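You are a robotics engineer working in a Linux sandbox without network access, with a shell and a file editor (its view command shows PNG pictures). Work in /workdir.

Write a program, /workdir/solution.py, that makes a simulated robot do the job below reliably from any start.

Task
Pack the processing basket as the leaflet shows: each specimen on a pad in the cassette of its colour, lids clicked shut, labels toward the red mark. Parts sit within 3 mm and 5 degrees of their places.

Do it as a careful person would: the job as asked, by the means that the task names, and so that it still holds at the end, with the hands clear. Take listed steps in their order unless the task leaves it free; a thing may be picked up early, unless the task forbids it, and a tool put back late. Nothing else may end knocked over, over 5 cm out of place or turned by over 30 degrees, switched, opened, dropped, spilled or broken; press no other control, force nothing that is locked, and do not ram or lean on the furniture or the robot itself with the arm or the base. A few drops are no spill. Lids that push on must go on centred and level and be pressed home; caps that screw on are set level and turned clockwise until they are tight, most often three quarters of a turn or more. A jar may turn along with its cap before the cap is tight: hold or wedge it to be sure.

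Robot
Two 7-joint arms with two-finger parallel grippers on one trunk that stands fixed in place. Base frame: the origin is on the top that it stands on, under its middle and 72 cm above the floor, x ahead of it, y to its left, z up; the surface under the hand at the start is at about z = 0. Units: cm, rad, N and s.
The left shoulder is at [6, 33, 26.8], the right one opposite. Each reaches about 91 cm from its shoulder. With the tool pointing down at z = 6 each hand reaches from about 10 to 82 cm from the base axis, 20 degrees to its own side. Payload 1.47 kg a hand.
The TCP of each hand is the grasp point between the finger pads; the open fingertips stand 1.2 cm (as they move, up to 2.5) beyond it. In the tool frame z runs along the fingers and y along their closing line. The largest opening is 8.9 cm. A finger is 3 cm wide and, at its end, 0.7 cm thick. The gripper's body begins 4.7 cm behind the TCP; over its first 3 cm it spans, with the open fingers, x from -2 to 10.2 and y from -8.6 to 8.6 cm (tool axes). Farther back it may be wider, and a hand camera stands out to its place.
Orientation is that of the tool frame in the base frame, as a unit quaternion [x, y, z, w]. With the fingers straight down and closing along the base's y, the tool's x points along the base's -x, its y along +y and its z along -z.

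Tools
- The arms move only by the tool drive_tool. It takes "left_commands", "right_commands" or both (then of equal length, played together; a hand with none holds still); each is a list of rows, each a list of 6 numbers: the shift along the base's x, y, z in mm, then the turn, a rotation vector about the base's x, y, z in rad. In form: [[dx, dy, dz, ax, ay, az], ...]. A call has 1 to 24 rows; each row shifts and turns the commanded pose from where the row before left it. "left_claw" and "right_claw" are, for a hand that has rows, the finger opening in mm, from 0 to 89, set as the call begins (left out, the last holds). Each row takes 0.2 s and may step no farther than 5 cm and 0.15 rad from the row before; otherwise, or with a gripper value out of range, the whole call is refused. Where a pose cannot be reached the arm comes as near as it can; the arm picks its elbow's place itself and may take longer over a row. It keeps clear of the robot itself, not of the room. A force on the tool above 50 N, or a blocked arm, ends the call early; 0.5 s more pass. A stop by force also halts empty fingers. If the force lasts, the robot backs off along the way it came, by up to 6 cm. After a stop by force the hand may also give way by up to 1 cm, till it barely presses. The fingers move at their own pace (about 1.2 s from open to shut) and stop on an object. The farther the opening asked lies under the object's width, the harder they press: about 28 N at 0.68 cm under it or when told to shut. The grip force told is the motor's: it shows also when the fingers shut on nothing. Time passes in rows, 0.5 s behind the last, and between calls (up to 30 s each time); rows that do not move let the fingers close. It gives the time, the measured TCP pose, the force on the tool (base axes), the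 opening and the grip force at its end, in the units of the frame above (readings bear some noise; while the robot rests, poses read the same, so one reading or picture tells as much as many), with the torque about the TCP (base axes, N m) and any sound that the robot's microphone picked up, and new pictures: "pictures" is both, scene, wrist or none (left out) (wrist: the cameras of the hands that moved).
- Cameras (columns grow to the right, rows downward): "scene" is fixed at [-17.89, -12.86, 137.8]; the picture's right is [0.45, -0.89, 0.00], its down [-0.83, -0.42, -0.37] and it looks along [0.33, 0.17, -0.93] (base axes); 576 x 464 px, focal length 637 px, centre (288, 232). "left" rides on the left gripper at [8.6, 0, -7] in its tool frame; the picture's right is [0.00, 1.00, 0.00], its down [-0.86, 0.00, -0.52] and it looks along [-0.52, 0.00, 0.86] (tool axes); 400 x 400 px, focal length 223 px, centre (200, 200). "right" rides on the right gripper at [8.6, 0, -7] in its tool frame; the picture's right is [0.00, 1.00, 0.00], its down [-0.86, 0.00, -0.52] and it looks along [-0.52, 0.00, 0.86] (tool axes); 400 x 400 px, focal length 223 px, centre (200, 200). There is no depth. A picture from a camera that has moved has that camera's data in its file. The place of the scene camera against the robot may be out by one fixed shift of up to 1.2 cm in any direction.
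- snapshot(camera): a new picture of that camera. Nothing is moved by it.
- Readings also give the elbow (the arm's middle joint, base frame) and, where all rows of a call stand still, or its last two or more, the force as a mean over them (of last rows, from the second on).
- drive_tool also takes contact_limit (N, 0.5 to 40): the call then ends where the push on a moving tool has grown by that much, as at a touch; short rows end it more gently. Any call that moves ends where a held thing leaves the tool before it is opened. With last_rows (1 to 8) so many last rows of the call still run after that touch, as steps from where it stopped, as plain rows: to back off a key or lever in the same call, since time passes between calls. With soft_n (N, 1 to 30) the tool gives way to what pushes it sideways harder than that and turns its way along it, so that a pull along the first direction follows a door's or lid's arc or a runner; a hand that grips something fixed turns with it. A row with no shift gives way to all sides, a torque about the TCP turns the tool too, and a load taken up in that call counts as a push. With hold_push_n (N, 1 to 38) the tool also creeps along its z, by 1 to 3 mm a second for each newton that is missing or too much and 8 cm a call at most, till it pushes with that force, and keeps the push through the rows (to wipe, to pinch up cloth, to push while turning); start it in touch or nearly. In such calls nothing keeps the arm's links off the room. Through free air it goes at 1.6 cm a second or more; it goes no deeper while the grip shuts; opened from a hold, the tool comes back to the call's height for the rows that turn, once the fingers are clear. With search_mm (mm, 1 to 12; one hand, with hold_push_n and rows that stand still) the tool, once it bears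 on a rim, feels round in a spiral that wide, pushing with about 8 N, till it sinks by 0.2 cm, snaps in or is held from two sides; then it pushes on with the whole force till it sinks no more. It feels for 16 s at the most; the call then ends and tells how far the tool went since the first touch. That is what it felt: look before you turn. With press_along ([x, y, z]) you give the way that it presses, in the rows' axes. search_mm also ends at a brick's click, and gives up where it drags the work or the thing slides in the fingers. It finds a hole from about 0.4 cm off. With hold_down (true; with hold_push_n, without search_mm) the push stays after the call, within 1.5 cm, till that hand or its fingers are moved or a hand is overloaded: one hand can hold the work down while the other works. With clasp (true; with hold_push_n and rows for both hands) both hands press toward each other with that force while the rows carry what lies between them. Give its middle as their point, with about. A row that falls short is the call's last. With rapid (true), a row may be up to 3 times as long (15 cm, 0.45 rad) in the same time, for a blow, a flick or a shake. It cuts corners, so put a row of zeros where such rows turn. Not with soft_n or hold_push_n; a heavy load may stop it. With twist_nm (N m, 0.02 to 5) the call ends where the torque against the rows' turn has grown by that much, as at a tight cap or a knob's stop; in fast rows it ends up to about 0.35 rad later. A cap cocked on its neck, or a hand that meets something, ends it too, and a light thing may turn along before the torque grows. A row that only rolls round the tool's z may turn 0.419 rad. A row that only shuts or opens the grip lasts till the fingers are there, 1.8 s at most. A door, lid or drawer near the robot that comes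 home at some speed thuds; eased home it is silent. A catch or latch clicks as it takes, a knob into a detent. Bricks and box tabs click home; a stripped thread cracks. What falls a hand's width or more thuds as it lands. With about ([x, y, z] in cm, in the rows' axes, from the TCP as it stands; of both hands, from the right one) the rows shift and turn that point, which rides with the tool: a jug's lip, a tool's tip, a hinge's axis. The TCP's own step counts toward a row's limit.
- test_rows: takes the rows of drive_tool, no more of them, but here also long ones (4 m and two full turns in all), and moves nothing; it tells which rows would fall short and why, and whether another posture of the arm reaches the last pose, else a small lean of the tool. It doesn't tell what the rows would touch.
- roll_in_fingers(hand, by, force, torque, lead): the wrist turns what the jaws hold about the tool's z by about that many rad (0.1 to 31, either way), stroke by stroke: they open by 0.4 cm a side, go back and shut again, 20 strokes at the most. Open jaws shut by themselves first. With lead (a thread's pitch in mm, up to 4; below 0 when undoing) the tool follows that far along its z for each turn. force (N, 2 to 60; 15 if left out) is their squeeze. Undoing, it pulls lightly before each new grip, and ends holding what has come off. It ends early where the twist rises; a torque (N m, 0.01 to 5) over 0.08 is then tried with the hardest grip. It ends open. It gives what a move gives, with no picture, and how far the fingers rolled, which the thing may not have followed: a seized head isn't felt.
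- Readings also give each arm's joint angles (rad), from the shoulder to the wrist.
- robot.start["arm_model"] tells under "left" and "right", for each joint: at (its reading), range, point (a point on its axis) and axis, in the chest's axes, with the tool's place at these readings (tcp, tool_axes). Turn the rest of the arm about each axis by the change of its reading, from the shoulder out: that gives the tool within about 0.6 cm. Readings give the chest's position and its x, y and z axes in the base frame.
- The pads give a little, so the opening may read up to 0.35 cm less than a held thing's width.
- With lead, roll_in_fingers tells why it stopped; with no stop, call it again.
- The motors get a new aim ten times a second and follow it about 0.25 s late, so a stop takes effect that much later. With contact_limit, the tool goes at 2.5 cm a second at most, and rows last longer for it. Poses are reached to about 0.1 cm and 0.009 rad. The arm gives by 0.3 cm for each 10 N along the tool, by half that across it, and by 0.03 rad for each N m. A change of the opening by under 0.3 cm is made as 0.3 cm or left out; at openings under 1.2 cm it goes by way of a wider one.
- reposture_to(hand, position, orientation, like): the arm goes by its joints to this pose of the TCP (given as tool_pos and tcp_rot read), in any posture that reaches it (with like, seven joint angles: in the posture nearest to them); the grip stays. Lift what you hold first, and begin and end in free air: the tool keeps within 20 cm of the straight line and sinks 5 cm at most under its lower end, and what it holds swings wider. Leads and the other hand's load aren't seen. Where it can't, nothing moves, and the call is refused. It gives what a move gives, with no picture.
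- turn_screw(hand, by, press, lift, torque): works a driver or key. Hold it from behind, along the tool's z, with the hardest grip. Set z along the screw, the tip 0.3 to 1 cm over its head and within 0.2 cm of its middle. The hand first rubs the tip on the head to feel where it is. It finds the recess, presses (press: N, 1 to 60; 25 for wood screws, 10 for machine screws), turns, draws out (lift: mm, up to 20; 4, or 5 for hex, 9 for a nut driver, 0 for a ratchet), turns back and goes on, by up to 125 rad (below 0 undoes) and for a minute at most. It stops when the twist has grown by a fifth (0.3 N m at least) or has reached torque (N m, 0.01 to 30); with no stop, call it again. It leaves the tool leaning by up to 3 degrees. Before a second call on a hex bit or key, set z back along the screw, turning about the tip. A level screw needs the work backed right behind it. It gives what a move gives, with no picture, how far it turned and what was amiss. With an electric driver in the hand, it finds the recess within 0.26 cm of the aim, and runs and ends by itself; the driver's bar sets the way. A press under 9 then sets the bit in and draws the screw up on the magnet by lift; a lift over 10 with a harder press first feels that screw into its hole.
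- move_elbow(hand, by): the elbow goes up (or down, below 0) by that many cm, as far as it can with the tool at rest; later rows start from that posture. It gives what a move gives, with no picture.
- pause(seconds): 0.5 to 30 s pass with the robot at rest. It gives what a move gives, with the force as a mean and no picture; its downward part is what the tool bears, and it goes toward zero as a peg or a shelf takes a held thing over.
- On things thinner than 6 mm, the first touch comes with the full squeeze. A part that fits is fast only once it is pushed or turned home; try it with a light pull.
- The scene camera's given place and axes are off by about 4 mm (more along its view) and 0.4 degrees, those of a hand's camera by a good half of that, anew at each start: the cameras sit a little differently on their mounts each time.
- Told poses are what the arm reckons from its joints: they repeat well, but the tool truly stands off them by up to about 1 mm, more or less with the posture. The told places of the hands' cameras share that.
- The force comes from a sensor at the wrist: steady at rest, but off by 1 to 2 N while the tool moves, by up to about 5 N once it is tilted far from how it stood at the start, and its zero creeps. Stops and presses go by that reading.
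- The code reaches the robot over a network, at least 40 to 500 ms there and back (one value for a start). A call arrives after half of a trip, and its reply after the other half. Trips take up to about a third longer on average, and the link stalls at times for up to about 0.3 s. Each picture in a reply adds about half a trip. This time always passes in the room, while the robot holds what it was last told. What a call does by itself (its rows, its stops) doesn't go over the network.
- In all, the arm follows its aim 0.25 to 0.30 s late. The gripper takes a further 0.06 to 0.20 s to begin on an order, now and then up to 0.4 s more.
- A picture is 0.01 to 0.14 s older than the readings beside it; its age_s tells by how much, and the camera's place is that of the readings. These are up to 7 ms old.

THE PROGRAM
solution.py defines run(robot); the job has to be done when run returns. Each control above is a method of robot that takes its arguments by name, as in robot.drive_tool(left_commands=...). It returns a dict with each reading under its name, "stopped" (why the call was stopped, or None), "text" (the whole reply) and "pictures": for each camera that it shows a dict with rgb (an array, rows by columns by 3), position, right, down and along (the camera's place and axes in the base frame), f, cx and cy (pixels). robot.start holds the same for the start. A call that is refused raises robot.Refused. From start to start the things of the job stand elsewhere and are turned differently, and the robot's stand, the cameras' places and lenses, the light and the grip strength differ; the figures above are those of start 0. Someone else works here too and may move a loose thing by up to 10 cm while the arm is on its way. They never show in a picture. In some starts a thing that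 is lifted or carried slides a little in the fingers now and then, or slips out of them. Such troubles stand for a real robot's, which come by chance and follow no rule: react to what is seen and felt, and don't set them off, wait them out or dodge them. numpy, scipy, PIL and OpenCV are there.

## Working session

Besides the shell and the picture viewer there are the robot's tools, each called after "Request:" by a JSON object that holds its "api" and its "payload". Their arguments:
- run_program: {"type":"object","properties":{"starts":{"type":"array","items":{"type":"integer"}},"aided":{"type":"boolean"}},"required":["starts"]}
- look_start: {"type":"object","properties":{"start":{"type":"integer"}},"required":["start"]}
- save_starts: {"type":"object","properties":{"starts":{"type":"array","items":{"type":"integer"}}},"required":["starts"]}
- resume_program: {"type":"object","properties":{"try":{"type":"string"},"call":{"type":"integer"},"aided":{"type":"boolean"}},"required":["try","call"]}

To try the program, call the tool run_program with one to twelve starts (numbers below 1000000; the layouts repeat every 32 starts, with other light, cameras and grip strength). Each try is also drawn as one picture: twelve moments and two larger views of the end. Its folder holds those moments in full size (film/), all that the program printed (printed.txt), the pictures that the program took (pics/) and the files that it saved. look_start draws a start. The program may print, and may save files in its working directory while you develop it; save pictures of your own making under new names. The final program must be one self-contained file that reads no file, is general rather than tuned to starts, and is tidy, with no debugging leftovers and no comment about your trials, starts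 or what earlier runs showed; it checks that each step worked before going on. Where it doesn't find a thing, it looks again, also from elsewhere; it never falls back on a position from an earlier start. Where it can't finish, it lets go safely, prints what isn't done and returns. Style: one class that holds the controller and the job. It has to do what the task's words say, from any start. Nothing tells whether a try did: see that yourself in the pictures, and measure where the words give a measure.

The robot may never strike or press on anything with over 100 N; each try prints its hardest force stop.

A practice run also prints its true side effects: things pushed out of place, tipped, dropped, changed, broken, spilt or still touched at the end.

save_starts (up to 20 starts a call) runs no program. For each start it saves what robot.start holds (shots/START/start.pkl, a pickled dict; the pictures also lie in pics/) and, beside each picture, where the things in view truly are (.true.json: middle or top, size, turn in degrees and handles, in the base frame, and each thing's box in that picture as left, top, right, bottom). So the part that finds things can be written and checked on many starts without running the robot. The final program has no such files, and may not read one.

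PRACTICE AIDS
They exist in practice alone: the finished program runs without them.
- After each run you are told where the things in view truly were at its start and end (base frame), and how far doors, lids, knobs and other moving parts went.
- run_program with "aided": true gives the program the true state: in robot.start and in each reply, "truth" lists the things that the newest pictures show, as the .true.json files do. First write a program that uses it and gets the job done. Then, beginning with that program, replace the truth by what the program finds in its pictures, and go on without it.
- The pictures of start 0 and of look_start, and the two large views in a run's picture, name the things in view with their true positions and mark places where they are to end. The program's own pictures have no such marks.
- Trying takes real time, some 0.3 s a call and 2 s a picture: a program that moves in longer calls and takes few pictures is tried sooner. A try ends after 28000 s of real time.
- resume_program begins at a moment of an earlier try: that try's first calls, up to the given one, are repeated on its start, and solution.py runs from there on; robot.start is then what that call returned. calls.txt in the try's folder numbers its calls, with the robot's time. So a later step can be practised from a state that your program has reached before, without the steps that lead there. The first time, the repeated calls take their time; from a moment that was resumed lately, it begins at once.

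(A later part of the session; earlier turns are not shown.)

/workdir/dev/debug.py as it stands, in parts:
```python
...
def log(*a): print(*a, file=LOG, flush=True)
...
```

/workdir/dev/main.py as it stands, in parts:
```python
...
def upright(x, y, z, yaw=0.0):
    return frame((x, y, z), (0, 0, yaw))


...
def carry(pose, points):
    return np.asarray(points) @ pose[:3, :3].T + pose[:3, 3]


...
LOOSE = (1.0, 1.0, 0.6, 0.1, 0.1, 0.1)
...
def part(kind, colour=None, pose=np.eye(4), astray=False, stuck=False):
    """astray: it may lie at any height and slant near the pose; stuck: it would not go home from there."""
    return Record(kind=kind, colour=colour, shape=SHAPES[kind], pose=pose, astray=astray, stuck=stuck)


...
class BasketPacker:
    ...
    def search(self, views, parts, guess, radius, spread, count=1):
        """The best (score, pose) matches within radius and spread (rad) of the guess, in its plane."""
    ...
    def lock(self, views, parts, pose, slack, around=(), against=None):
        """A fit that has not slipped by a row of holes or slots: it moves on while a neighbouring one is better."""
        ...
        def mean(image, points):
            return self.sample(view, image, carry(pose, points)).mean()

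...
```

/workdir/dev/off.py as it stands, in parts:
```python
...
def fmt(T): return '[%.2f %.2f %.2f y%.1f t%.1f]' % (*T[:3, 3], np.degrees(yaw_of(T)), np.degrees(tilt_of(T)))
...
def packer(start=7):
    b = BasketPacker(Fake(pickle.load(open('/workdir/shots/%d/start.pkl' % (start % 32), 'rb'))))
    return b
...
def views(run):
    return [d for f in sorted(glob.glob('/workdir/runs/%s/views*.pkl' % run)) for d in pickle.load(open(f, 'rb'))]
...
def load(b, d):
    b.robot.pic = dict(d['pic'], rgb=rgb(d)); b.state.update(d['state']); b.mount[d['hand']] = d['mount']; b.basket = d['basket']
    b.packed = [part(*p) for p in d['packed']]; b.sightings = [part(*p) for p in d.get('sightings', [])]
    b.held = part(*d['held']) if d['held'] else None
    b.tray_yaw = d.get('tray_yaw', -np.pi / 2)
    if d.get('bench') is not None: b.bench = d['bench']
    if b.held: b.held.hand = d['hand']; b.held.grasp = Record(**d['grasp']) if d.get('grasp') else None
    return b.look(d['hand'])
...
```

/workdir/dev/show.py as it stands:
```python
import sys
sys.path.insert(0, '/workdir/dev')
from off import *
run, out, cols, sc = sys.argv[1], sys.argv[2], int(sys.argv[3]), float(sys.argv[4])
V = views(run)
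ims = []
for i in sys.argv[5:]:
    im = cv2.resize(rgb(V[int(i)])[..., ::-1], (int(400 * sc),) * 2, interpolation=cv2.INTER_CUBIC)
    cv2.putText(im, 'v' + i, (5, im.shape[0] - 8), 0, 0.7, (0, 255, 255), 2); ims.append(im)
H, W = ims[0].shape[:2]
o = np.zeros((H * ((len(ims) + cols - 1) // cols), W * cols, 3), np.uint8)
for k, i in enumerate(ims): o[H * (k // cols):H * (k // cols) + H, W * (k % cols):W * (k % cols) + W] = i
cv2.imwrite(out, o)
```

View /tmp/a.png

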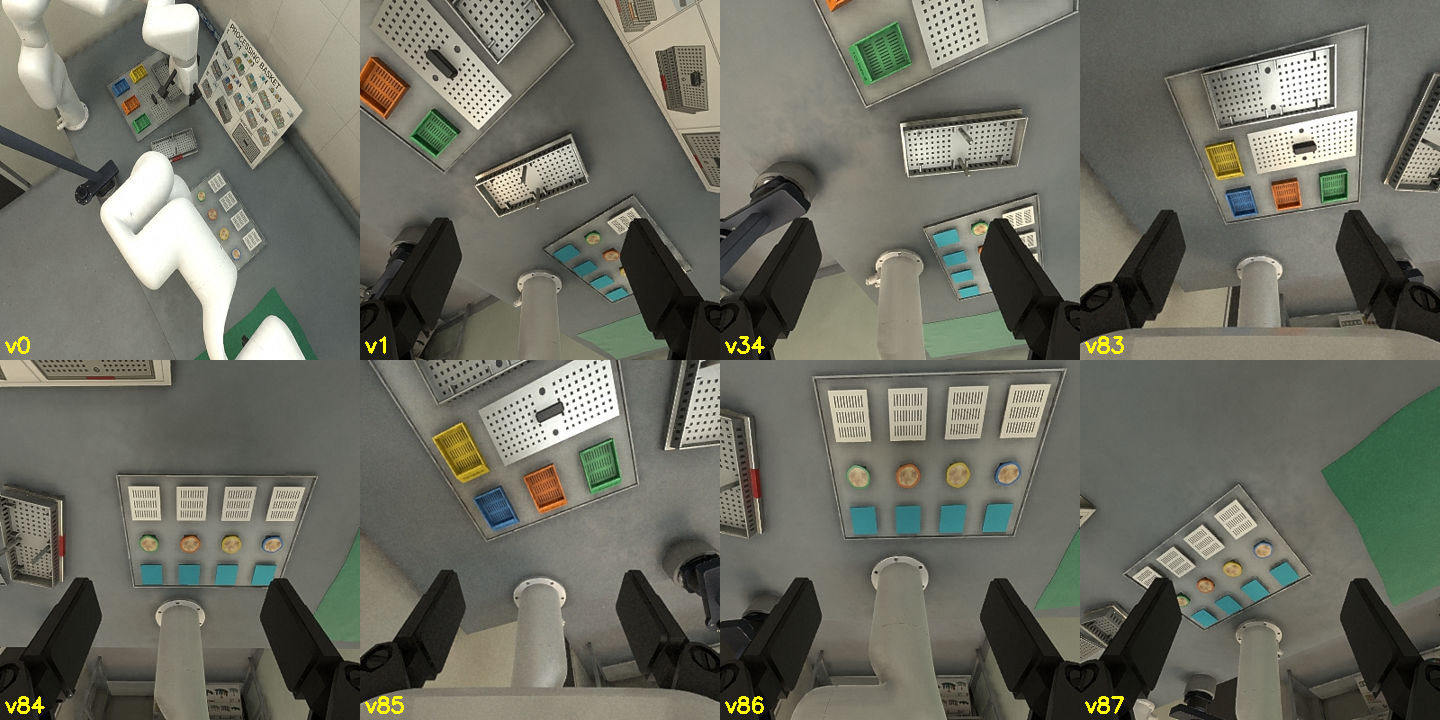

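```bash
cd /workdir; grep -h "mount" runs/01[2-7]*/log.txt | grep -v "21\.[34]. -0\|err \[ *-\?[0-9]*[1-9]\.\|False" | python3 -c "
import sys,re,numpy as np
A=np.array([np.array(' '.join(re.findall(r'\[([^\]]*)\]',l)[:2]).split(),float) for l in sys.stdin]); np.set_printoptions(precision=2,suppress=True)
print(len(A),A.mean(0),A.std(0),abs(A).max(0)); print(np.sort(A[:,2]))"
cat > /tmp/t.py <<'EOF'
import sys; sys.path.insert(0,'/workdir/dev')
from off import *
V=views('017_start21')[:90]; b=packer(21)
for i in (1,34):
    V[i]['mount']=np.eye(4); v=load(b,V[i]); print(V[i]['hand'], V[i]['pic']['f'])
    for z in (0.2,0.9,1.6,2.3):
        m=b.search([v],[part('tier')],upright(*carry(v.tool,(-4,0,0))[:2],z),30,np.pi/2,3)
        for s,p in m:
            f=b.lock([v],[part('tier')],p,LOOSE[:3]+(0.03,0.03,0.1)); print(z,'%.2f'%s,fmt(f.pose),f.count,f.probes)
EOF
python3 /tmp/t.py
```

```text
42 [ 0.   -0.05 -0.2   0.11  0.14  0.07] [0.11 0.14 0.26 1.39 1.36 0.73] [0.28 0.34 0.73 3.88 2.7  1.49]
[-0.73 -0.71 -0.71 -0.63 -0.63 -0.5  -0.49 -0.47 -0.44 -0.44 -0.29 -0.28
 -0.27 -0.27 -0.25 -0.25 -0.25 -0.23 -0.22 -0.22 -0.21 -0.17 -0.17 -0.16
 -0.15 -0.11 -0.11 -0.07 -0.06 -0.05 -0.04 -0.04  0.1   0.11  0.11  0.12
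  0.13  0.13  0.14  0.15  0.2   0.2 ]
right 222.9
0.2 0.93 [38.29 13.35 1.05 y82.8 t0.1] 201 205
0.2 0.74 [32.99 8.48 0.84 y-8.2 t2.9] 127 205
0.2 0.69 [34.38 19.54 0.80 y-7.5 t2.3] 113 172
0.9 1.26 [38.29 13.35 1.05 y82.8 t0.1] 201 205
0.9 0.74 [33.10 9.41 0.96 y-8.1 t2.5] 127 205
0.9 0.72 [39.57 23.52 1.02 y82.8 t0.1] 82 82
1.6 1.10 [32.21 -8.06 2.12 y-23.3 t0.1] 199 200
1.6 1.10 [38.29 13.34 1.06 y82.8 t0.2] 201 205
1.6 0.70 [37.05 3.15 1.32 y82.9 t1.4] 118 222
2.3 1.15 [32.22 -8.05 2.13 y-23.3 t0.0] 199 200
2.3 0.65 [41.63 -12.11 2.14 y-23.3 t0.2] 103 206
2.3 0.64 [39.59 -5.11 2.17 y66.7 t0.3] 99 214
right 222.9
0.2 0.70 [32.99 8.41 0.83 y-8.2 t3.1] 127 198
0.2 0.60 [31.96 -8.65 0.72 y-25.0 t6.5] 143 214
0.2 0.58 [43.36 8.96 1.12 y-7.1 t0.6] 53 57
0.9 0.69 [32.18 -8.08 2.12 y-23.3 t0.2] 202 202
0.9 0.65 [32.99 8.41 0.84 y-8.1 t3.0] 127 198
0.9 0.61 [38.27 13.33 1.09 y82.8 t0.3] 81 81
1.6 1.17 [32.18 -8.08 2.11 y-23.3 t0.3] 202 202
1.6 0.71 [22.76 -4.03 2.08 y-23.2 t0.5] 103 206
1.6 0.69 [29.25 -0.70 2.19 y66.7 t0.3] 106 214
2.3 1.38 [32.18 -8.08 2.12 y-23.3 t0.3] 202 202
2.3 0.72 [22.77 -4.00 2.15 y-23.3 t0.3] 103 206
2.3 0.68 [29.25 -0.68 2.25 y66.7 t0.4] 106 214
```

```bash
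cd /workdir; f() { sed -n "/^== $2/,/^== $3/p" runs/$1/log.txt | grep -v REFUSED | sed 's/ q \[[^]]*\]//; s/stopped in row//; s/ ([a-z]* hand)//; s/ drive//' | cut -c1-150; }; f 017_start25 1:cas 2:cas | head -12; f 017_start25 7:lid 8:lid | sed -n '9,44p';  f 017_start25 9:tier 10:cas | head -50
```

```text
== 1:cassette yellow #22 t=44.3 real=83
  v10 detect cassette yellow 30 ['[88.34 16.93 0.40 y-168.9 t0.0]']
  #25 left t 57.8 [68.2, 17.85, 24.02] F [-0.1, 0.5, 0.2] w 8.2 0.0   
*   hover #27 1:cassette left (1, 1) cost 7.3 [78.18 14.93 16.00 y-168.9 t34.4] [ 0.4  0.7 -0.1  1.5 -0.4  0.5  0.8] 24s
  v11 inspect 1:cassette True [89.11 17.17 0.40 y-167.3 t0.0] err [ 0.01  0.07 -0.05] yaw -0.3 tilt 0 (20/60)
  v12 both [89.12 17.18 0.46 y-166.9 t0.9] err [0.   0.08 0.01] yaw 0.1 tilt 0 (120/120)
  #34 left t 76.1 [87.86, 16.95, 2.83] F [1.5, 0.4, -0.1] w 7.48 27.1   
  #37 repos left t 81.6 [47.66, 20.61, 16.16] F [0.0, 0.2, 0.2] w 6.84 0.2  stopped: the held thing left the tool 
*   v16 examine 1:cassette [47.44 20.67 13.42 y164.1 t32.6] -> False err [-19.92  -2.05  12.84] yaw -28.9 tilt 0 44s
  v17 detect cassette yellow 30 []
  v18 detect cassette yellow 30 []
  v19 detect cassette yellow 30 []
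* SETBACK #267 v66 7:lid the lid left the fingers
*   v67 examine 7:lid [52.75 14.76 10.52 y-128.6 t0.8] -> [48.75 7.72 0.46 y-135.9 t9.7] err [-0.07  0.07 -0.04] yaw 0.1 tilt 10 13s
  #272 left t 452.5 [53.71, 19.15, 15.99] F [-0.8, 0.2, 0.4] w 7.2 0.1   
*   hover #274 7:lid left (1, 0) cost 5.1 [49.02 6.74 13.41 y44.1 t4.6] [ 0.5  0.3  0.   2.   0.   1.  -1.8] 13s
  v69 both [48.81 7.70 0.48 y-135.8 t10.3] err [-0.01  0.05 -0.02] yaw 0.2 tilt 10 (120/120)
  #281 left t 465.8 [48.31, 6.93, 2.83] F [-1.2, 0.4, 0.8] w 6.2 27.1   
  #286 repos left t 474.8 [41.66, 2.24, 15.07] F [-0.8, 0.4, -0.1] w 5.52 0.1 thud stopped: the held thing left the tool 
  v72 both [28.41 -3.04 1.20 y-169.7 t0.1] err [-12.89  -5.14   0.6 ] yaw -13.7 tilt 13 (120/120)
  v72 both [28.02 -3.11 1.20 y-169.6 t0.2] err [-13.28  -5.21   0.6 ] yaw -13.6 tilt 13 (108/120)
  v72 both [28.80 -2.97 1.20 y-169.8 t0.2] err [-12.5   -5.07   0.6 ] yaw -13.8 tilt 13 (108/120)
  v72 both [28.57 -3.40 1.31 y-169.7 t0.5] err [-12.73  -5.5    0.71] yaw -13.7 tilt 13 (60/120)
  v72 both [28.44 -2.61 1.33 y-169.6 t0.6] err [-12.86  -4.71   0.73] yaw -13.6 tilt 13 (60/120)
*   v72 examine 7:lid [41.19 1.76 12.64 y45.8 t4.1] -> [41.30 2.06 0.76 y-157.2 t13.3] err [ 0.06 -0.02  0.15] yaw -1.2 tilt 13 9s
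  #291 left t 481.9 [42.54, 6.02, 16.04] F [-0.9, 0.1, 0.1] w 7.24 0.1   
*   hover #293 7:lid left (1, 0) cost 5.1 [42.78 2.23 13.23 y22.8 t2.6] [ 0.7  0.2  0.   2.1  0.   0.9 -2.1] 11s
  v74 both [41.28 2.10 0.56 y-157.3 t13.3] err [ 0.05  0.01 -0.04] yaw -1.3 tilt 13 (120/120)
  #299 left t 494.3 [42.3, 2.49, 2.83] F [-0.9, 0.5, 0.9] w 6.2 27.1   
  #307 left t 509.4 [45.1, 4.66, 2.44] F [-1.7, 0.3, 0.6] w 6.2 27.0   8: TOUCH 
  #308 left t 510.6 [45.1, 4.66, 2.43] F [-1.6, 0.2, 0.2] w 6.88 0.0   
*   set aside #309 7:lid [45.20 4.12 -0.01 y-79.5 t0.2]
  #311 left t 515.0 [45.51, 2.36, 13.97] F [-1.5, 0.1, 0.2] w 6.2 0.1   
  hover #313 7:lid left (0, 0) cost 0.0 [45.22 4.09 13.02 y10.5 t0.2] [ 0.6  0.2  0.   2.1 -0.   0.9 -2.3] 9s
  v76 inspect 7:lid True [45.21 4.04 0.00 y-79.5 t0.0] err [0.01 0.04 0.  ] yaw -0.5 tilt 0 (60/60)
  v77 both [45.20 4.02 0.04 y-79.5 t0.9] err [0.   0.02 0.04] yaw -0.5 tilt 0 (120/120)
  #319 left t 526.6 [45.34, 3.97, 2.89] F [-0.7, 0.7, 4.3] w 4.52 0.3   
  #320 left t 528.3 [45.32, 3.96, 2.9] F [-0.9, 0.8, 0.1] w 6.2 0.0   
*   close_on failed #320 7:lid (120/120)
  hover #323 7:lid left (0, 0) cost 0.0 [45.20 4.02 13.00 y10.5 t0.0] [ 0.6  0.2  0.1  2.1 -0.   0.8 -2.3] 5s
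  v78 inspect 7:lid True [45.32 3.62 0.00 y-79.8 t0.0] err [-0.08  0.02  0.  ] yaw 0.2 tilt 0 (60/60)
  v79 both [45.32 3.63 0.00 y-79.7 t0.5] err [-0.08  0.03  0.  ] yaw 0.3 tilt 0 (120/120)
  #329 left t 541.0 [45.49, 3.62, 2.91] F [-0.8, 1.0, 1.2] w 4.48 0.1   1: the held thing left the tool 
  #330 left t 542.2 [45.45, 3.62, 2.87] F [-0.5, 0.6, 0.1] w 6.16 0.1   
*   close_on failed #330 7:lid (120/120)
*   hover #333 7:lid left (0, 1) cost 4.0 [43.65 3.33 13.00 y10.3 t0.0] [ 0.6  0.2  0.1  2.2 -0.   0.8 -2.3] 10s
  v80 inspect 7:lid True [45.52 3.17 0.00 y-79.6 t0.0] err [0.02 0.07 0.  ] yaw -0.6 tilt 0 (60/60)
  v81 both [45.49 3.13 0.02 y-79.6 t0.3] err [-0.01  0.03  0.02] yaw -0.6 tilt 0 (120/120)
== 9:tier None #437 t=707.3 real=1488
  v98 detect tier None 30 ['[70.56 7.96 0.59 y-76.9 t0.3]', '[77.34 3.71 0.43 y13.1 t0.2]']
  #441 left t 721.7 [68.19, 17.81, 24.05] F [-1.4, 0.2, 0.1] w 8.88 0.1   
  hover #443 9:tier left (0, 0) cost 0.0 [70.61 7.92 13.02 y-76.9 t0.3] [ 0.4  0.9 -0.   0.9  0.   1.3  2.2] 24s
  v99 inspect 9:tier True [70.87 6.99 0.40 y-76.9 t0.0] err [-6.53  3.39 -0.  ] yaw -89.9 tilt 0 (177/212)
  v100 both [70.88 7.00 0.50 y-76.9 t0.1] err [-6.53  3.4   0.1 ] yaw -89.9 tilt 0 (347/422)
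  #448 left t 735.9 [70.96, 7.08, 4.09] F [-1.3, 0.6, 1.1] w 8.88 0.7   10: TOUCH 
*   close_on failed #448 9:tier (347/422)
  hover #451 9:tier left (0, 0) cost 0.0 [70.88 7.00 13.00 y-76.9 t0.0] [ 0.4  1.  -0.   0.9  0.   1.3  2.2] 13s
  v101 inspect 9:tier True [70.89 7.01 0.40 y-76.9 t0.0] err [-6.51  3.41  0.  ] yaw -89.9 tilt 0 (177/212)
  v102 both [70.90 7.00 0.50 y-76.9 t0.1] err [-6.5   3.41  0.1 ] yaw -89.9 tilt 0 (347/422)
  #456 left t 749.1 [70.97, 7.01, 4.09] F [-2.0, 0.6, 1.3] w 8.92 0.4   11: TOUCH 
*   close_on failed #456 9:tier (347/422)
*   hover #459 9:tier left (0, 1) cost 4.0 [70.51 8.66 13.00 y-76.9 t0.0] [ 0.4  0.9 -0.   1.   0.   1.3  2.1] 13s
  v103 detect tier None 13 ['[77.38 3.69 0.45 y13.1 t0.2]']
  v103 inspect 9:tier True [77.38 3.69 0.40 y13.1 t0.0] err [-0.02  0.09  0.  ] yaw 0.1 tilt 0 (171/171)
*   hover #462 9:tier left (0, 1) cost 5.0 [72.57 2.57 14.75 y13.1 t20.1] [ 0.5  0.8  0.   1.2 -0.3  0.9 -2.3] 15s
  v104 inspect 9:tier True [77.40 3.73 0.40 y13.2 t0.0] err [0.   0.13 0.  ] yaw 0.2 tilt 0 (192/192)
  v105 both [77.41 3.70 0.48 y13.2 t0.3] err [0.02 0.1  0.08] yaw 0.2 tilt 0 (380/380)
  #469 left t 776.5 [76.66, 3.48, 3.32] F [-2.3, 1.0, 1.7] w 8.28 27.6   
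  #484 left t 803.0 [76.58, 3.48, 3.36] F [-0.3, 0.9, -1.8] w 8.28 27.1   7: TOUCH 
  #485 left t 804.0 [76.58, 3.47, 3.38] F [-0.3, 0.9, -0.2] w 8.88 0.1   
*   set aside #486 9:tier [77.34 3.66 0.44 y13.0 t0.2]
*   hover #489 9:tier left (0, 0) cost 4.0 [74.20 2.90 14.75 y13.0 t20.1] [ 0.5  0.9  0.   1.  -0.3  1.  -2.3] 14s
  v110 inspect 9:tier True [77.36 3.67 0.40 y12.8 t0.0] err [-0.04  0.07  0.  ] yaw -0.2 tilt 0 (192/192)
  v111 both [77.37 3.67 0.45 y12.8 t0.3] err [-0.02  0.07  0.05] yaw -0.2 tilt 0 (391/391)
  #495 left t 822.8 [78.23, 3.85, 3.4] F [0.0, 0.9, -0.4] w 8.28 27.5   
  #510 left t 847.4 [78.15, 3.79, 4.25] F [0.0, 0.5, -1.9] w 8.24 27.2   5: TOUCH 
  #511 left t 848.5 [78.24, 3.8, 4.33] F [-0.2, 0.4, -0.5] w 8.88 0.1   
*   set aside #512 9:tier [77.29 3.61 1.25 y13.0 t0.1]
*   hover #515 9:tier left (0, 0) cost 4.0 [74.46 2.93 14.74 y13.0 t20.0] [ 0.5  0.9  0.   1.  -0.3  1.  -2.3] 15s
  v116 inspect 9:tier True [77.35 3.62 0.40 y12.9 t0.0] err [-0.05  0.12  0.  ] yaw -0.1 tilt 0 (192/192)
  v117 both [77.37 3.60 0.48 y12.9 t0.3] err [-0.02  0.1   0.08] yaw -0.1 tilt 0 (391/391)
  #521 left t 867.2 [78.29, 3.86, 3.43] F [-0.1, 0.4, -0.4] w 8.24 27.3   
  #528 repos left t 878.9 [46.2, 45.65, 16.1] F [-1.1, 0.5, 0.1] w 7.64 0.0  stopped: the held thing left the tool 
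*   v121 examine 9:tier [48.07 46.22 13.60 y-162.8 t20.5] -> [49.66 47.80 0.00 y-163.3 t0.0] err [-0.04  0.    0.  ] yaw -0.3 tilt 0 12s
  #533 left t 889.5 [51.25, 49.31, 15.99] F [-1.1, 0.5, 0.1] w 8.88 0.0   
  hover #535 9:tier left (0, 0) cost 0.0 [49.66 47.80 13.00 y16.7 t0.0] [ 0.2  0.1 -0.5  2.2  0.1  0.8  3. ] 14s
  v123 both [49.67 47.82 0.09 y-163.3 t0.1] err [-0.03  0.02  0.09] yaw -0.3 tilt 0 (422/422)
  #541 left t 906.4 [49.7, 47.82, 2.58] F [-0.9, 0.7, 0.2] w 8.28 26.7   
  v124 hold 9:tier [0.02 -0.03 -0.02 y-0.1 t0.2] err [-0.04  0.    0.1 ] yaw 0.1 tilt 0 (206/206)
  v124 basket True [50.18 21.26 -0.10 y-112.7 t0.1] err [-0.01 -0.04 -0.15] yaw 0.3 tilt 0 (84/84)
  v125 hold 9:tier [-0.03 0.03 0.02 y-0.1 t0.2] err [-0.03  0.09  0.11] yaw 0.2 tilt 0 (206/206)
  #553 left t 926.2 [50.23, 21.28, 9.79] F [-0.6, 1.2, -1.7] w 8.28 27.0   8: TOUCH 
  #556 left t 929.8 [50.16, 21.35, 9.81] F [-0.7, 1.1, -1.5] w 8.28 27.2   5: TOUCH 
  #558 left t 932.1 [50.29, 21.16, 10.14] F [-1.1, 1.5, 0.3] w 8.28 27.0   3: TOUCH 
  #562 left t 936.8 [50.11, 21.2, 10.18] F [-0.3, 1.6, -0.5] w 8.28 27.3   5: TOUCH 
  #564 left t 939.3 [50.28, 21.27, 10.08] F [-1.1, 0.5, -1.4] w 8.28 27.1   4: TOUCH 
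  #567 left t 942.9 [50.25, 21.18, 10.11] F [-0.8, 1.9, -0.8] w 8.28 26.9   5: TOUCH 
  #572 left t 953.0 [50.24, 21.34, 6.54] F [-1.3, 0.3, -0.2] w 8.28 27.5   5: TOUCH 
```

```bash
cd /workdir; sed -n '313,321p' runs/017_start25/calls.txt; for f in runs/01[0-7]*/log.txt; do grep -A2 -E "both \[[-0-9. ]+ -?0\.[01][0-9] y" $f | grep -E "both|drive" | sed 's/ q \[[^]]*\]//; s/stopped in row//; s/ ([a-z]* hand)//; s/ drive//; s/err \[[^]]*\]//' | cut -c1-110 | paste - - | sed "s|^|${f:5:11}|"; done | head -24
```

```text
313 517.8 s test_rows
314 517.9 s snapshot
315 522.3 s drive_tool
316 522.4 s snapshot
317 523.3 s drive_tool
318 525.4 s drive_tool
319 526.6 s drive_tool
320 528.3 s drive_tool
321 530.1 s drive_tool
015_start0/  v23 both [44.00 19.02 0.14 y-179.8 t0.5]  yaw 0.2 tilt 0 (100/100)	  #121 left t 204.7 [44.03, 19.03, 2.9] F [0.1, -0.1, 0.5] w 5.21 26.7   
015_start0/  v84 both [38.88 -41.92 -0.01 y-136.5 t1.8]  yaw -0.5 tilt 0 (88/88)	  #514 right t 806.9 [38.88, -41.9, 2.48] F [-0.8, 0.0, 0.8] w 4.41 16.1   
015_start22  v37 both [43.07 -19.76 -0.04 y34.2 t1.5]  yaw 0.2 tilt 0 (88/88)	  #198 right t 304.3 [43.1, -19.74, 2.51] F [0.1, 0.5, 0.2] w 4.39 15.4   
015_start22  v129 both [43.03 -19.83 -0.02 y-101.0 t1.3]  yaw -0.0 tilt 0 (88/88)	  #589 right t 797.8 [43.0, -19.85, 2.52] F [0.2, 0.1, 1.1] w 4.39 15.0   
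015_start4/  v139 both [32.91 -58.64 -0.08 y-155.3 t1.7]  yaw -0.3 tilt 178 (88/88)	  #639 right t 1000.4 [32.93, -58.64, 2.49] F [-0.2, 0.0, 0.4] w 4.4 16.4   
015_start4/  v232 both [28.19 -4.00 0.01 y-39.2 t0.3]  yaw 0.8 tilt 0 (120/120)	  #1000 left t 1638.5 [28.22, -4.06, 4.15] F [-1.5, 0.3, -0.3] w 6.2 0.0   2: TOUCH 
015_start4/  v234 both [28.16 -4.02 0.08 y-39.2 t0.7]  yaw 0.8 tilt 0 (120/120)	  #1009 left t 1647.7 [28.23, -3.99, 4.11] F [0.2, 0.3, -1.0] w 6.16 0.1   2: TOUCH 
015_start4/  v236 both [28.21 -4.00 0.00 y-39.2 t0.1]  yaw 0.8 tilt 0 (120/120)	  #1018 left t 1658.5 [28.24, -4.01, 4.0] F [-0.9, 0.4, 0.2] w 6.2 0.1   3: TOUCH 
015_start4/  v266 both [28.20 -3.99 -0.00 y-39.2 t0.3]  yaw 0.8 tilt 0 (120/120)	  #1105 left t 1862.4 [28.28, -4.03, 3.92] F [-1.5, 0.0, -0.4] w 6.2 0.1   3: TOUCH 
015_start4/  v268 both [28.20 -3.99 -0.01 y-39.1 t0.1]  yaw 0.9 tilt 0 (120/120)	  #1114 left t 1871.5 [28.2, -3.98, 4.05] F [-0.7, 0.2, -1.2] w 6.2 0.1   3: TOUCH 
015_start4/  v270 both [28.20 -4.01 0.02 y-39.2 t0.5]  yaw 0.8 tilt 0 (120/120)	  #1123 left t 1882.6 [28.21, -3.96, 4.05] F [-1.8, -0.3, -0.8] w 6.2 0.1   2: TOUCH 
015_start4/  v383 both [28.21 -3.96 -0.05 y-39.1 t0.1]  yaw 0.9 tilt 0 (120/120)	  #1446 left t 2603.9 [28.23, -3.95, 3.99] F [-3.1, -0.5, -0.9] w 6.2 0.0   3: TOUCH 
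015_start4/  v385 both [28.20 -4.00 -0.01 y-39.2 t0.3]  yaw 0.8 tilt 0 (120/120)	  #1455 left t 2613.3 [28.25, -4.05, 3.95] F [-2.1, -0.6, -0.7] w 6.2 0.0   3: TOUCH 
015_start4/  v387 both [28.18 -4.04 0.05 y-39.2 t0.5]  yaw 0.8 tilt 0 (120/120)	  #1464 left t 2624.6 [28.28, -4.11, 3.9] F [-3.3, -0.5, -1.0] w 6.2 0.1   4: TOUCH 
015_start4/  v414 both [28.18 -3.99 0.03 y-39.2 t0.1]  yaw 0.8 tilt 0 (120/120)	  #1534 left t 2760.1 [28.35, -4.03, 3.86] F [-3.4, -1.1, -1.5] w 6.2 0.0   3: TOUCH 
015_start4/  v416 both [28.20 -4.00 -0.01 y-39.1 t0.3]  yaw 0.9 tilt 0 (120/120)	  #1543 left t 2770.3 [28.27, -4.05, 3.93] F [-3.3, -0.7, -0.8] w 6.2 0.0   3: TOUCH 
015_start4/  v418 both [28.21 -3.96 -0.06 y-39.2 t0.3]  yaw 0.8 tilt 0 (120/120)	  #1552 left t 2781.8 [28.26, -3.99, 3.96] F [-3.2, -0.9, -1.4] w 6.2 0.1   3: TOUCH 
015_start4/  v528 both [28.19 -3.99 -0.01 y-39.1 t0.3]  yaw 0.9 tilt 0 (120/120)	  #1870 left t 3458.1 [28.2, -4.08, 3.95] F [-4.5, -1.7, -1.6] w 6.2 0.1   3: TOUCH 
015_start4/  v530 both [28.21 -3.98 -0.04 y-39.1 t0.2]  yaw 0.9 tilt 0 (120/120)	  #1879 left t 3467.6 [28.27, -4.02, 3.93] F [-4.5, -1.4, -1.3] w 6.2 0.0   3: TOUCH 
015_start4/  v532 both [28.20 -3.99 0.01 y-39.2 t0.2]  yaw 0.8 tilt 0 (120/120)	  #1888 left t 3478.5 [28.23, -4.01, 3.98] F [-4.7, -1.1, -1.4] w 6.2 0.0   3: TOUCH 
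015_start4/  v559 both [28.19 -4.00 0.01 y-39.2 t0.4]  yaw 0.8 tilt 0 (120/120)	  #1957 left t 3612.3 [28.24, -3.98, 3.96] F [-4.6, -0.9, -1.4] w 6.2 0.0   3: TOUCH 
015_start4/  v561 both [28.16 -4.03 0.08 y-39.3 t0.1]  yaw 0.7 tilt 0 (120/120)	  #1966 left t 3621.4 [28.24, -3.95, 4.0] F [-4.5, -1.3, -1.3] w 6.2 0.1   2: TOUCH 
015_start4/  v563 both [28.18 -4.00 0.02 y-39.2 t0.1]  yaw 0.8 tilt 0 (120/120)	  #1975 left t 3632.0 [28.31, -3.94, 3.96] F [-3.9, -1.7, -1.4] w 6.2 0.1   3: TOUCH 
015_start4/  v676 both [28.19 -4.02 0.05 y-39.2 t0.6]  yaw 0.8 tilt 0 (120/120)	  #2298 left t 4333.4 [28.2, -4.06, 4.02] F [-5.2, -1.9, -2.0] w 6.2 0.0   2: TOUCH 
```

```bash
cd /workdir; python3 dev/show.py 017_start25 /tmp/a.png 4 0.9 75 76 77 78 106 107 108 109; f() { sed -n "/^== $2/,/^== $3/p" runs/$1/log.txt | grep -v REFUSED | sed 's/ q \[[^]]*\]//; s/stopped in row//; s/ ([a-z]* hand)//; s/ drive//' | cut -c1-150; };  f 017_start25 7:lid 8:lid | sed -n '45,56p'
```

```text
  #339 left t 556.2 [43.79, 2.75, 2.55] F [-1.0, 0.5, 0.4] w 5.2 27.2   
  #347 left t 572.9 [44.85, 5.87, 2.56] F [-1.1, 0.7, 0.3] w 5.2 27.0   7: TOUCH 
  #348 left t 574.1 [44.85, 5.87, 2.56] F [-1.1, 0.4, -0.2] w 5.88 0.1   
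*   set aside #349 7:lid [45.17 4.16 0.01 y-169.5 t0.1]
  #351 left t 578.9 [44.84, 5.92, 13.05] F [-0.9, 0.4, -0.4] w 6.2 0.1   
  hover #353 7:lid left (0, 0) cost 0.0 [45.18 4.17 13.01 y-79.5 t0.1] [ 0.6  0.2  0.   2.1 -0.   0.8  2.4] 7s
  v83 inspect 7:lid True [45.17 4.10 0.00 y-169.8 t0.0] err [-0.03  0.1   0.  ] yaw -0.8 tilt 0 (60/60)
  v84 both [45.16 4.12 -0.01 y-169.8 t0.3] err [-0.04  0.12 -0.01] yaw -0.8 tilt 0 (120/120)
  #359 left t 589.3 [45.18, 4.2, 2.54] F [-1.0, 0.2, 0.1] w 5.2 27.2   
  v85 hold 7:lid [-0.11 -0.03 0.09 y0.1 t0.3] err [-0.04  0.08 -0.05] yaw 0.3 tilt 0 (60/60)
  v85 basket True [50.18 21.40 -0.01 y-112.9 t0.0] err [-0.02  0.1  -0.06] yaw 0.1 tilt 0 (41/41)
  v86 hold 7:lid [-0.10 -0.02 0.11 y0.1 t0.1] err [ 0.02  0.04 -0.04] yaw 0.2 tilt 0 (60/60)
```

View /tmp/a.png

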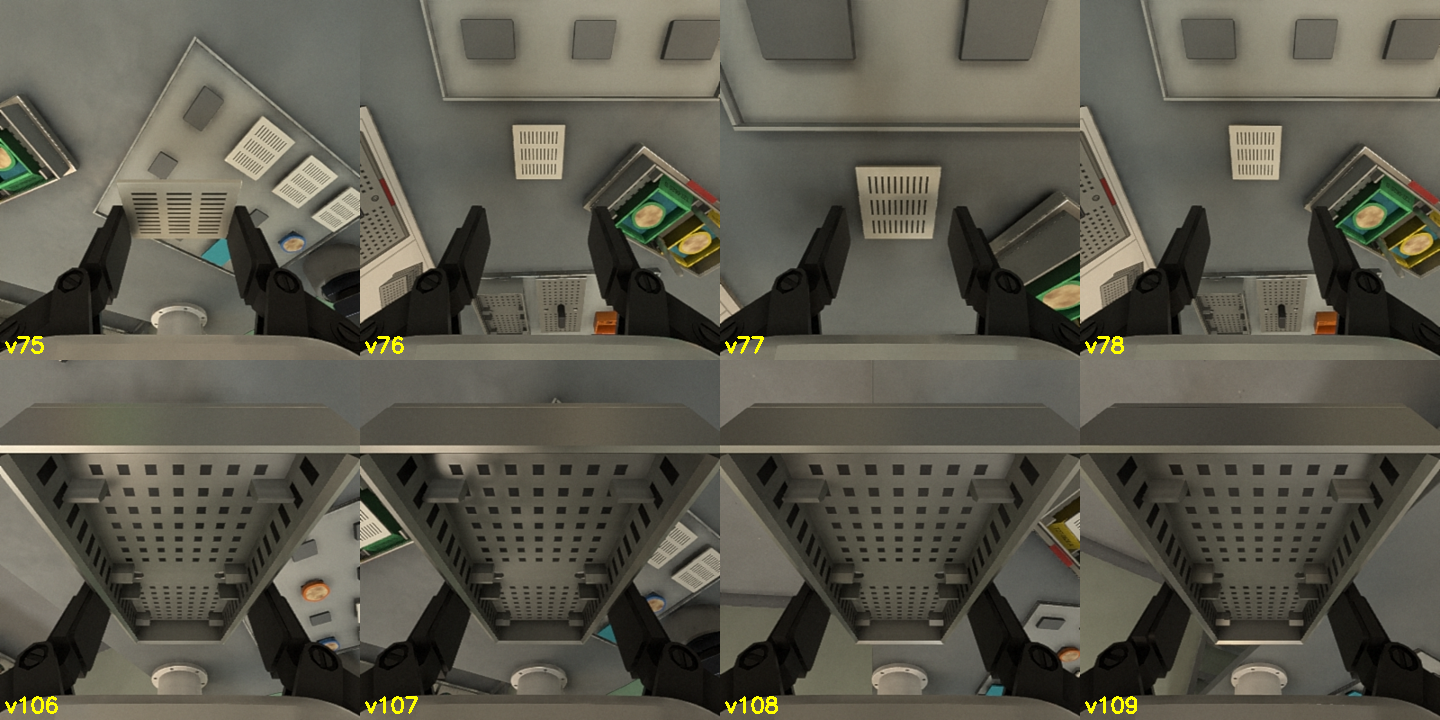

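```bash
cd /workdir; cat > solution.py <<'EOF'
def run(robot):
    def show(tag, r): print(tag, r['left_tool_pos'], r['left_force'], r['left_width'], r['left_finger_force'], r.get('stopped'))
    show('start', robot.start); print(robot.start['text'][-300:])
    Z = [[0] * 6]
    r = robot.drive_tool(left_commands=Z, left_claw=45); show('close', r); print(r['text'][-300:])
    show('open', robot.drive_tool(left_commands=Z, left_claw=62))
    show('still', robot.drive_tool(left_commands=Z * 4))
EOF
```

```text
(no output)
```

Request:
{"api": "resume_program", "payload": {"try": "017_start25", "call": 318}}

```text
start 25: the program ran to its end; ended at 530 s after 3 calls; force stops 0; side effects: none; picture: runs/018_start25/film.png
truly, at the start (base frame, cm): processing basket middle [50.2, 21.3, 3.9], turned -113.0 degrees; upper tier middle [77.4, 3.6, 1.7], turned -167.0 degrees; large cassette middle [89.1, 17.1, 1.3], turned -167.0 degrees; biopsy pad middle [33.3, 14.1, 1.3], turned -169.0 degrees; inked specimen middle [19.0, 3.5, 1.3], turned -169.0 degrees; large cassette middle [67.8, 22.6, 1.3], turned -167.0 degrees; biopsy pad middle [25.4, 12.7, 1.3], turned -169.0 degrees; inked specimen middle [34.7, 6.5, 1.3], turned -169.0 degrees; large cassette middle [86.3, 27.0, 1.3], turned -167.0 degrees; biopsy pad middle [17.5, 11.2, 1.3], turned -169.0 degrees; inked specimen middle [11.1, 2.1, 1.3], turned -169.0 degrees; large cassette middle [77.0, 24.8, 1.3], turned -167.0 degrees; biopsy pad middle [9.7, 9.7, 1.3], turned -169.0 degrees; inked specimen middle [26.8, 5.0, 1.3], turned -169.0 degrees; basket cover middle [75.1, 13.7, 1.8], turned -167.0 degrees; cassette lid middle [36.2, -1.7, 1.4], turned -169.0 degrees
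truly, at the end (base frame, cm): processing basket middle [50.2, 21.3, 3.9], turned -113.0 degrees; upper tier middle [77.4, 3.6, 1.7], turned -167.0 degrees; large cassette middle [51.9, 25.1, 2.7], turned -113.0 degrees; biopsy pad middle [52.4, 24.9, 2.3], turned 68.0 degrees; inked specimen middle [52.4, 24.9, 2.8], turned -113.0 degrees; large cassette middle [48.7, 17.6, 2.7], turned -113.0 degrees; biopsy pad middle [49.2, 17.3, 2.3], turned 67.0 degrees; inked specimen middle [49.3, 17.2, 2.8], turned -113.0 degrees; large cassette middle [86.3, 27.0, 1.3], turned -167.0 degrees; inked specimen middle [11.1, 2.1, 1.3], turned -169.0 degrees; large cassette middle [77.0, 24.8, 1.3], turned -167.0 degrees; biopsy pad middle [9.7, 9.7, 1.3], turned -169.0 degrees; inked specimen middle [26.8, 5.0, 1.3], turned -169.0 degrees; basket cover middle [75.1, 13.7, 1.8], turned -167.0 degrees; cassette lid middle [45.4, 3.6, 0.3], turned 100.0 degrees; cassette lid middle [28.3, -3.2, 1.4], turned -169.0 degrees
start [45.23, 4.05, 2.58] [-0.9, 0.6, 0.0] 6.2 0.0 None
h: 8.88
right_finger_force: 0.1
right_joint angles: [0.286, -0.766, 0.009, 2.47, 0.009, 1.438, -0.009]
right_elbow: [-9.9, -37.6, 51.59]
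left joints allow a turn about the tool's z of: [1.396, -6.109]
chest position: [-0.01, 0.01, 26.8]
chest axes: [[1.0, 0.0, 0.0], [0.0, 1.0, 0.0], [0.0, 0.0, 1.0]]
close [45.34, 3.98, 2.86] [-0.8, 0.6, 4.4] 4.52 0.2 None

right_finger_force: 0.0
right_joint angles: [0.286, -0.766, 0.009, 2.47, 0.009, 1.438, -0.009]
right_elbow: [-9.9, -37.6, 51.59]
left joints allow a turn about the tool's z of: [1.396, -6.109]
chest position: [-0.01, 0.01, 26.8]
chest axes: [[1.0, 0.0, 0.0001], [0.0, 1.0, 0.0], [-0.0001, 0.0, 1.0]]
open [45.32, 3.97, 2.87] [-0.9, 0.7, -0.1] 6.2 0.0 None
still [45.33, 3.97, 2.87] [-0.9, 0.7, -0.1] 6.2 0.0 None
```

```bash
cd /workdir; cat > dev/lg.sh <<'EOF'
#!/bin/bash
# lg.sh RUN FROMSTEP TOSTEP
sed -n "/^== $2/,/^== $3/p" /workdir/runs/$1/log.txt | grep -v REFUSED | sed 's/ q \[[^]]*\]//; s/stopped in row//; s/ ([a-z]* hand)//; s/ drive//' | cut -c1-150
EOF
chmod +x dev/lg.sh; dev/lg.sh 017_start25 10:cas 11:cas | tail -14; for s in 3 17; do echo "--- $s"; grep "^\*" runs/017_start$s/log.txt | cut -c1-150 | head -24; done; echo; grep -hE "inspect .*(tier|cover)" runs/017*/log.txt | grep -o "([0-9]*/[0-9]*)" | tr '\n' ' '
```

```text
  lower 10:cassette True 8 [ 0.15 -0.01  0.11]
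  #625 left t 1042.3 [51.86, 25.07, 7.35] F [-0.8, 0.4, 0.2] w 5.88 0.1   
  v136 basket True [50.17 21.27 0.04 y-112.8 t0.1] err [-0.02 -0.03 -0.01] yaw 0.2 tilt 0 (127/127)
  v136 seat 10:cassette True [-0.07 0.00 0.23 y-0.1 t3.7] err [-0.15  0.14  0.22] yaw 0.0 tilt 0 (57/60)
  #631 left t 1048.5 [55.73, 23.36, 12.47] F [-0.8, 0.2, 0.1] w 0.0 22.9   
  #635 left t 1054.8 [51.8, 25.11, 7.04] F [-0.8, 0.4, 0.7] w 0.0 21.1   8: TOUCH 
  #636 left t 1056.6 [51.85, 25.1, 7.01] F [-6.3, 2.0, 14.3] w 0.0 22.4   
  #637 left t 1058.4 [51.88, 25.11, 7.02] F [-12.9, 3.1, 26.4] w 0.0 22.7   
  #638 left t 1060.3 [51.89, 25.11, 7.01] F [-18.8, 4.3, 37.7] w 0.0 21.9   
*   press #638 10:cassette False
  v137 basket True [50.17 21.29 0.03 y-112.9 t0.1] err [-0.03 -0.02 -0.02] yaw 0.1 tilt 0 (121/121)
  v137 seat 10:cassette True [-0.08 0.05 0.16 y-0.2 t2.2] err [-0.09  0.11  0.15] yaw -0.1 tilt 0 (54/60)
  TRUE 10:cassette [0.03 0.12 0.05 0.   0.  ]
== 11:cassette orange #642 t=1062.8 real=2303
--- 3
*   v16 hold 1:cassette [0.17 0.08 0.27 y-0.2 t3.5] err [-0.04  0.06  0.08] yaw 0.5 tilt 3 (50/50)
*   v17 hold 1:cassette [0.15 0.00 0.33 y-0.2 t3.6] err [0.   0.06 0.12] yaw 0.5 tilt 0 (50/50)
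*   hover #77 2:cassette left (0, 0) cost 3.6 [20.06 33.55 14.00 y-171.6 t11.5] [ 0.5 -0.3 -0.5  2.7  3.  -1.  -2.9] 3s
*   set aside #93 2:cassette [18.43 33.23 0.43 y-81.2 t0.2]
*   hover #96 2:cassette left (0, 0) cost 3.6 [19.94 33.47 13.98 y-171.2 t11.2] [ 0.5 -0.3 -0.5  2.7  3.  -1.  -2.8] 6s
*   set aside #111 2:cassette [18.42 33.19 0.39 y-81.2 t0.2]
*   hover #114 2:cassette left (0, 0) cost 3.6 [19.97 33.46 13.99 y-171.2 t11.4] [ 0.5 -0.3 -0.5  2.7  3.  -1.  -2.8] 7s
*   set aside #130 2:cassette [18.47 33.22 0.39 y-81.2 t0.1]
*   hover #133 2:cassette left (0, 0) cost 3.6 [20.05 33.44 14.00 y-171.2 t11.5] [ 0.5 -0.3 -0.5  2.7  3.  -1.  -2.8] 5s
*   set aside #149 2:cassette [18.41 33.20 0.40 y-80.9 t0.2]
*   hover #152 2:cassette left (0, 0) cost 3.6 [19.96 33.42 13.99 y-170.9 t11.3] [ 0.5 -0.3 -0.5  2.7  3.  -1.  -2.8] 8s
*   set aside #168 2:cassette [18.47 33.20 0.40 y-80.3 t0.3]
*   hover #171 2:cassette left (0, 0) cost 3.6 [19.98 33.43 13.98 y-170.3 t11.2] [ 0.5 -0.3 -0.5  2.7  3.  -1.  -2.8] 7s
*   set aside #186 2:cassette [18.62 33.23 0.67 y-80.6 t0.1]
*   hover #189 2:cassette left (0, 0) cost 3.6 [20.14 33.51 14.00 y-170.6 t11.5] [ 0.5 -0.3 -0.5  2.7  3.  -1.  -2.8] 8s
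*   set aside #204 2:cassette [18.46 33.23 0.39 y-80.1 t0.1]
*   hover #207 2:cassette left (0, 0) cost 3.6 [20.07 33.50 14.01 y-170.1 t11.6] [ 0.5 -0.3 -0.5  2.7  3.  -1.  -2.8] 9s
*   v38 examine 2:cassette [27.51 38.15 11.37 y-72.9 t1.7] -> [26.47 35.63 2.15 y-108.9 t27.5] err [-0.   -0.03  0.1 ] yaw -1.9 tilt 27 26s
*   hover #251 2:cassette left (0, 0) cost 3.6 [25.17 28.88 15.45 y163.0 t28.0] [ 0.4 -0.8  0.2  2.9 -0.3  1.3  0.4] 114s
*   set aside #267 2:cassette [46.37 57.99 0.14 y-172.6 t0.1]
*   slide #379 5:specimen [-0.11 -0.13 0.00 y-0.0 t0.0] [-0.15 -0.17 -0.02  0.    0.  ]
* SETBACK #504 v85 9:tier the tier left the fingers
*   v86 examine 9:tier [38.30 41.18 2.87 y-81.5 t0.1] -> [38.22 41.23 0.40 y-81.4 t0.0] err [0.02 0.03 0.  ] yaw 0.6 tilt 0 19s
* SETBACK #583 v101 11:cassette the place of the cassette is out of reach
--- 17
* SETBACK #38 v14 1:cassette the cassette left the fingers
*   v15 examine 1:cassette [36.53 41.87 10.13 y92.7 t0.0] -> [36.68 41.82 0.40 y92.7 t0.0] err [-0.02  0.02 -0.05] yaw -0.3 tilt 0 18s
* SETBACK #90 v24 2:cassette the place of the cassette is out of reach
*   set aside #97 2:cassette [20.87 22.31 1.20 y-90.3 t0.3]
* SETBACK #111 v26 2:cassette the place of the cassette is out of reach
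*   set aside #118 2:cassette [20.95 22.36 0.86 y-90.4 t0.1]
* SETBACK #132 v28 2:cassette the cassette left the fingers
*   v31 examine 2:cassette [24.95 17.72 10.15 y-28.1 t0.6] -> False err [ 4.46 -3.28  9.7 ] yaw -175.1 tilt 180 53s
*   v33 inspect 2:cassette False [20.57 21.07 0.40 y-31.5 t0.0] err [ 0.07  0.07 -0.05] yaw -178.5 tilt 180 (0/50)
*   v37 examine 2:cassette [20.57 21.07 0.40 y-31.5 t0.0] -> False err [ 0.07  0.07 -0.05] yaw -178.5 tilt 180 64s
*   v39 inspect 2:cassette False [20.12 21.20 0.40 y-31.5 t0.0] err [-0.38  0.2  -0.05] yaw -178.5 tilt 180 (0/50)
*   v43 examine 2:cassette [20.12 21.20 0.40 y-31.5 t0.0] -> False err [-0.38  0.2  -0.05] yaw -178.5 tilt 180 149s
*   v45 inspect 2:cassette False [19.26 20.45 0.40 y-163.5 t0.0] err [-1.24 -0.55 -0.05] yaw 49.5 tilt 180 (0/50)
*   v49 examine 2:cassette [19.26 20.45 0.40 y-163.5 t0.0] -> False err [-1.24 -0.55 -0.05] yaw 49.5 tilt 180 145s
*   v55 inspect 2:cassette False [20.74 21.08 0.40 y-31.5 t0.0] err [ 0.24  0.08 -0.05] yaw -178.5 tilt 180 (0/50)
*   v59 examine 2:cassette [20.74 21.08 0.40 y-31.5 t0.0] -> False err [ 0.24  0.08 -0.05] yaw -178.5 tilt 180 76s
*   v61 inspect 2:cassette False [20.55 21.07 0.40 y-31.5 t0.0] err [ 0.05  0.07 -0.05] yaw -178.5 tilt 180 (0/50)
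*   v65 examine 2:cassette [20.55 21.07 0.40 y-31.5 t0.0] -> False err [ 0.05  0.07 -0.05] yaw -178.5 tilt 180 67s
*   v67 inspect 2:cassette False [20.10 21.32 0.40 y-37.5 t0.0] err [-0.4   0.32 -0.05] yaw 175.5 tilt 180 (0/50)
*   v71 examine 2:cassette [20.10 21.32 0.40 y-37.5 t0.0] -> False err [-0.4   0.32 -0.05] yaw 175.5 tilt 180 59s
*   v73 inspect 2:cassette False [19.28 20.36 0.40 y-157.5 t0.0] err [-1.22 -0.64 -0.05] yaw 55.5 tilt 180 (0/60)
*   v77 examine 2:cassette [19.28 20.36 0.40 y-157.5 t0.0] -> False err [-1.22 -0.64 -0.05] yaw 55.5 tilt 180 59s
* calls 377 refused 43 views 82 real 1532

(212/212) (211/211) (212/212) (177/212) (177/212) (171/171) (192/192) (192/192) (192/192) (210/210) (210/210) (201/201) (213/213) (212/212) (197/197) 
```

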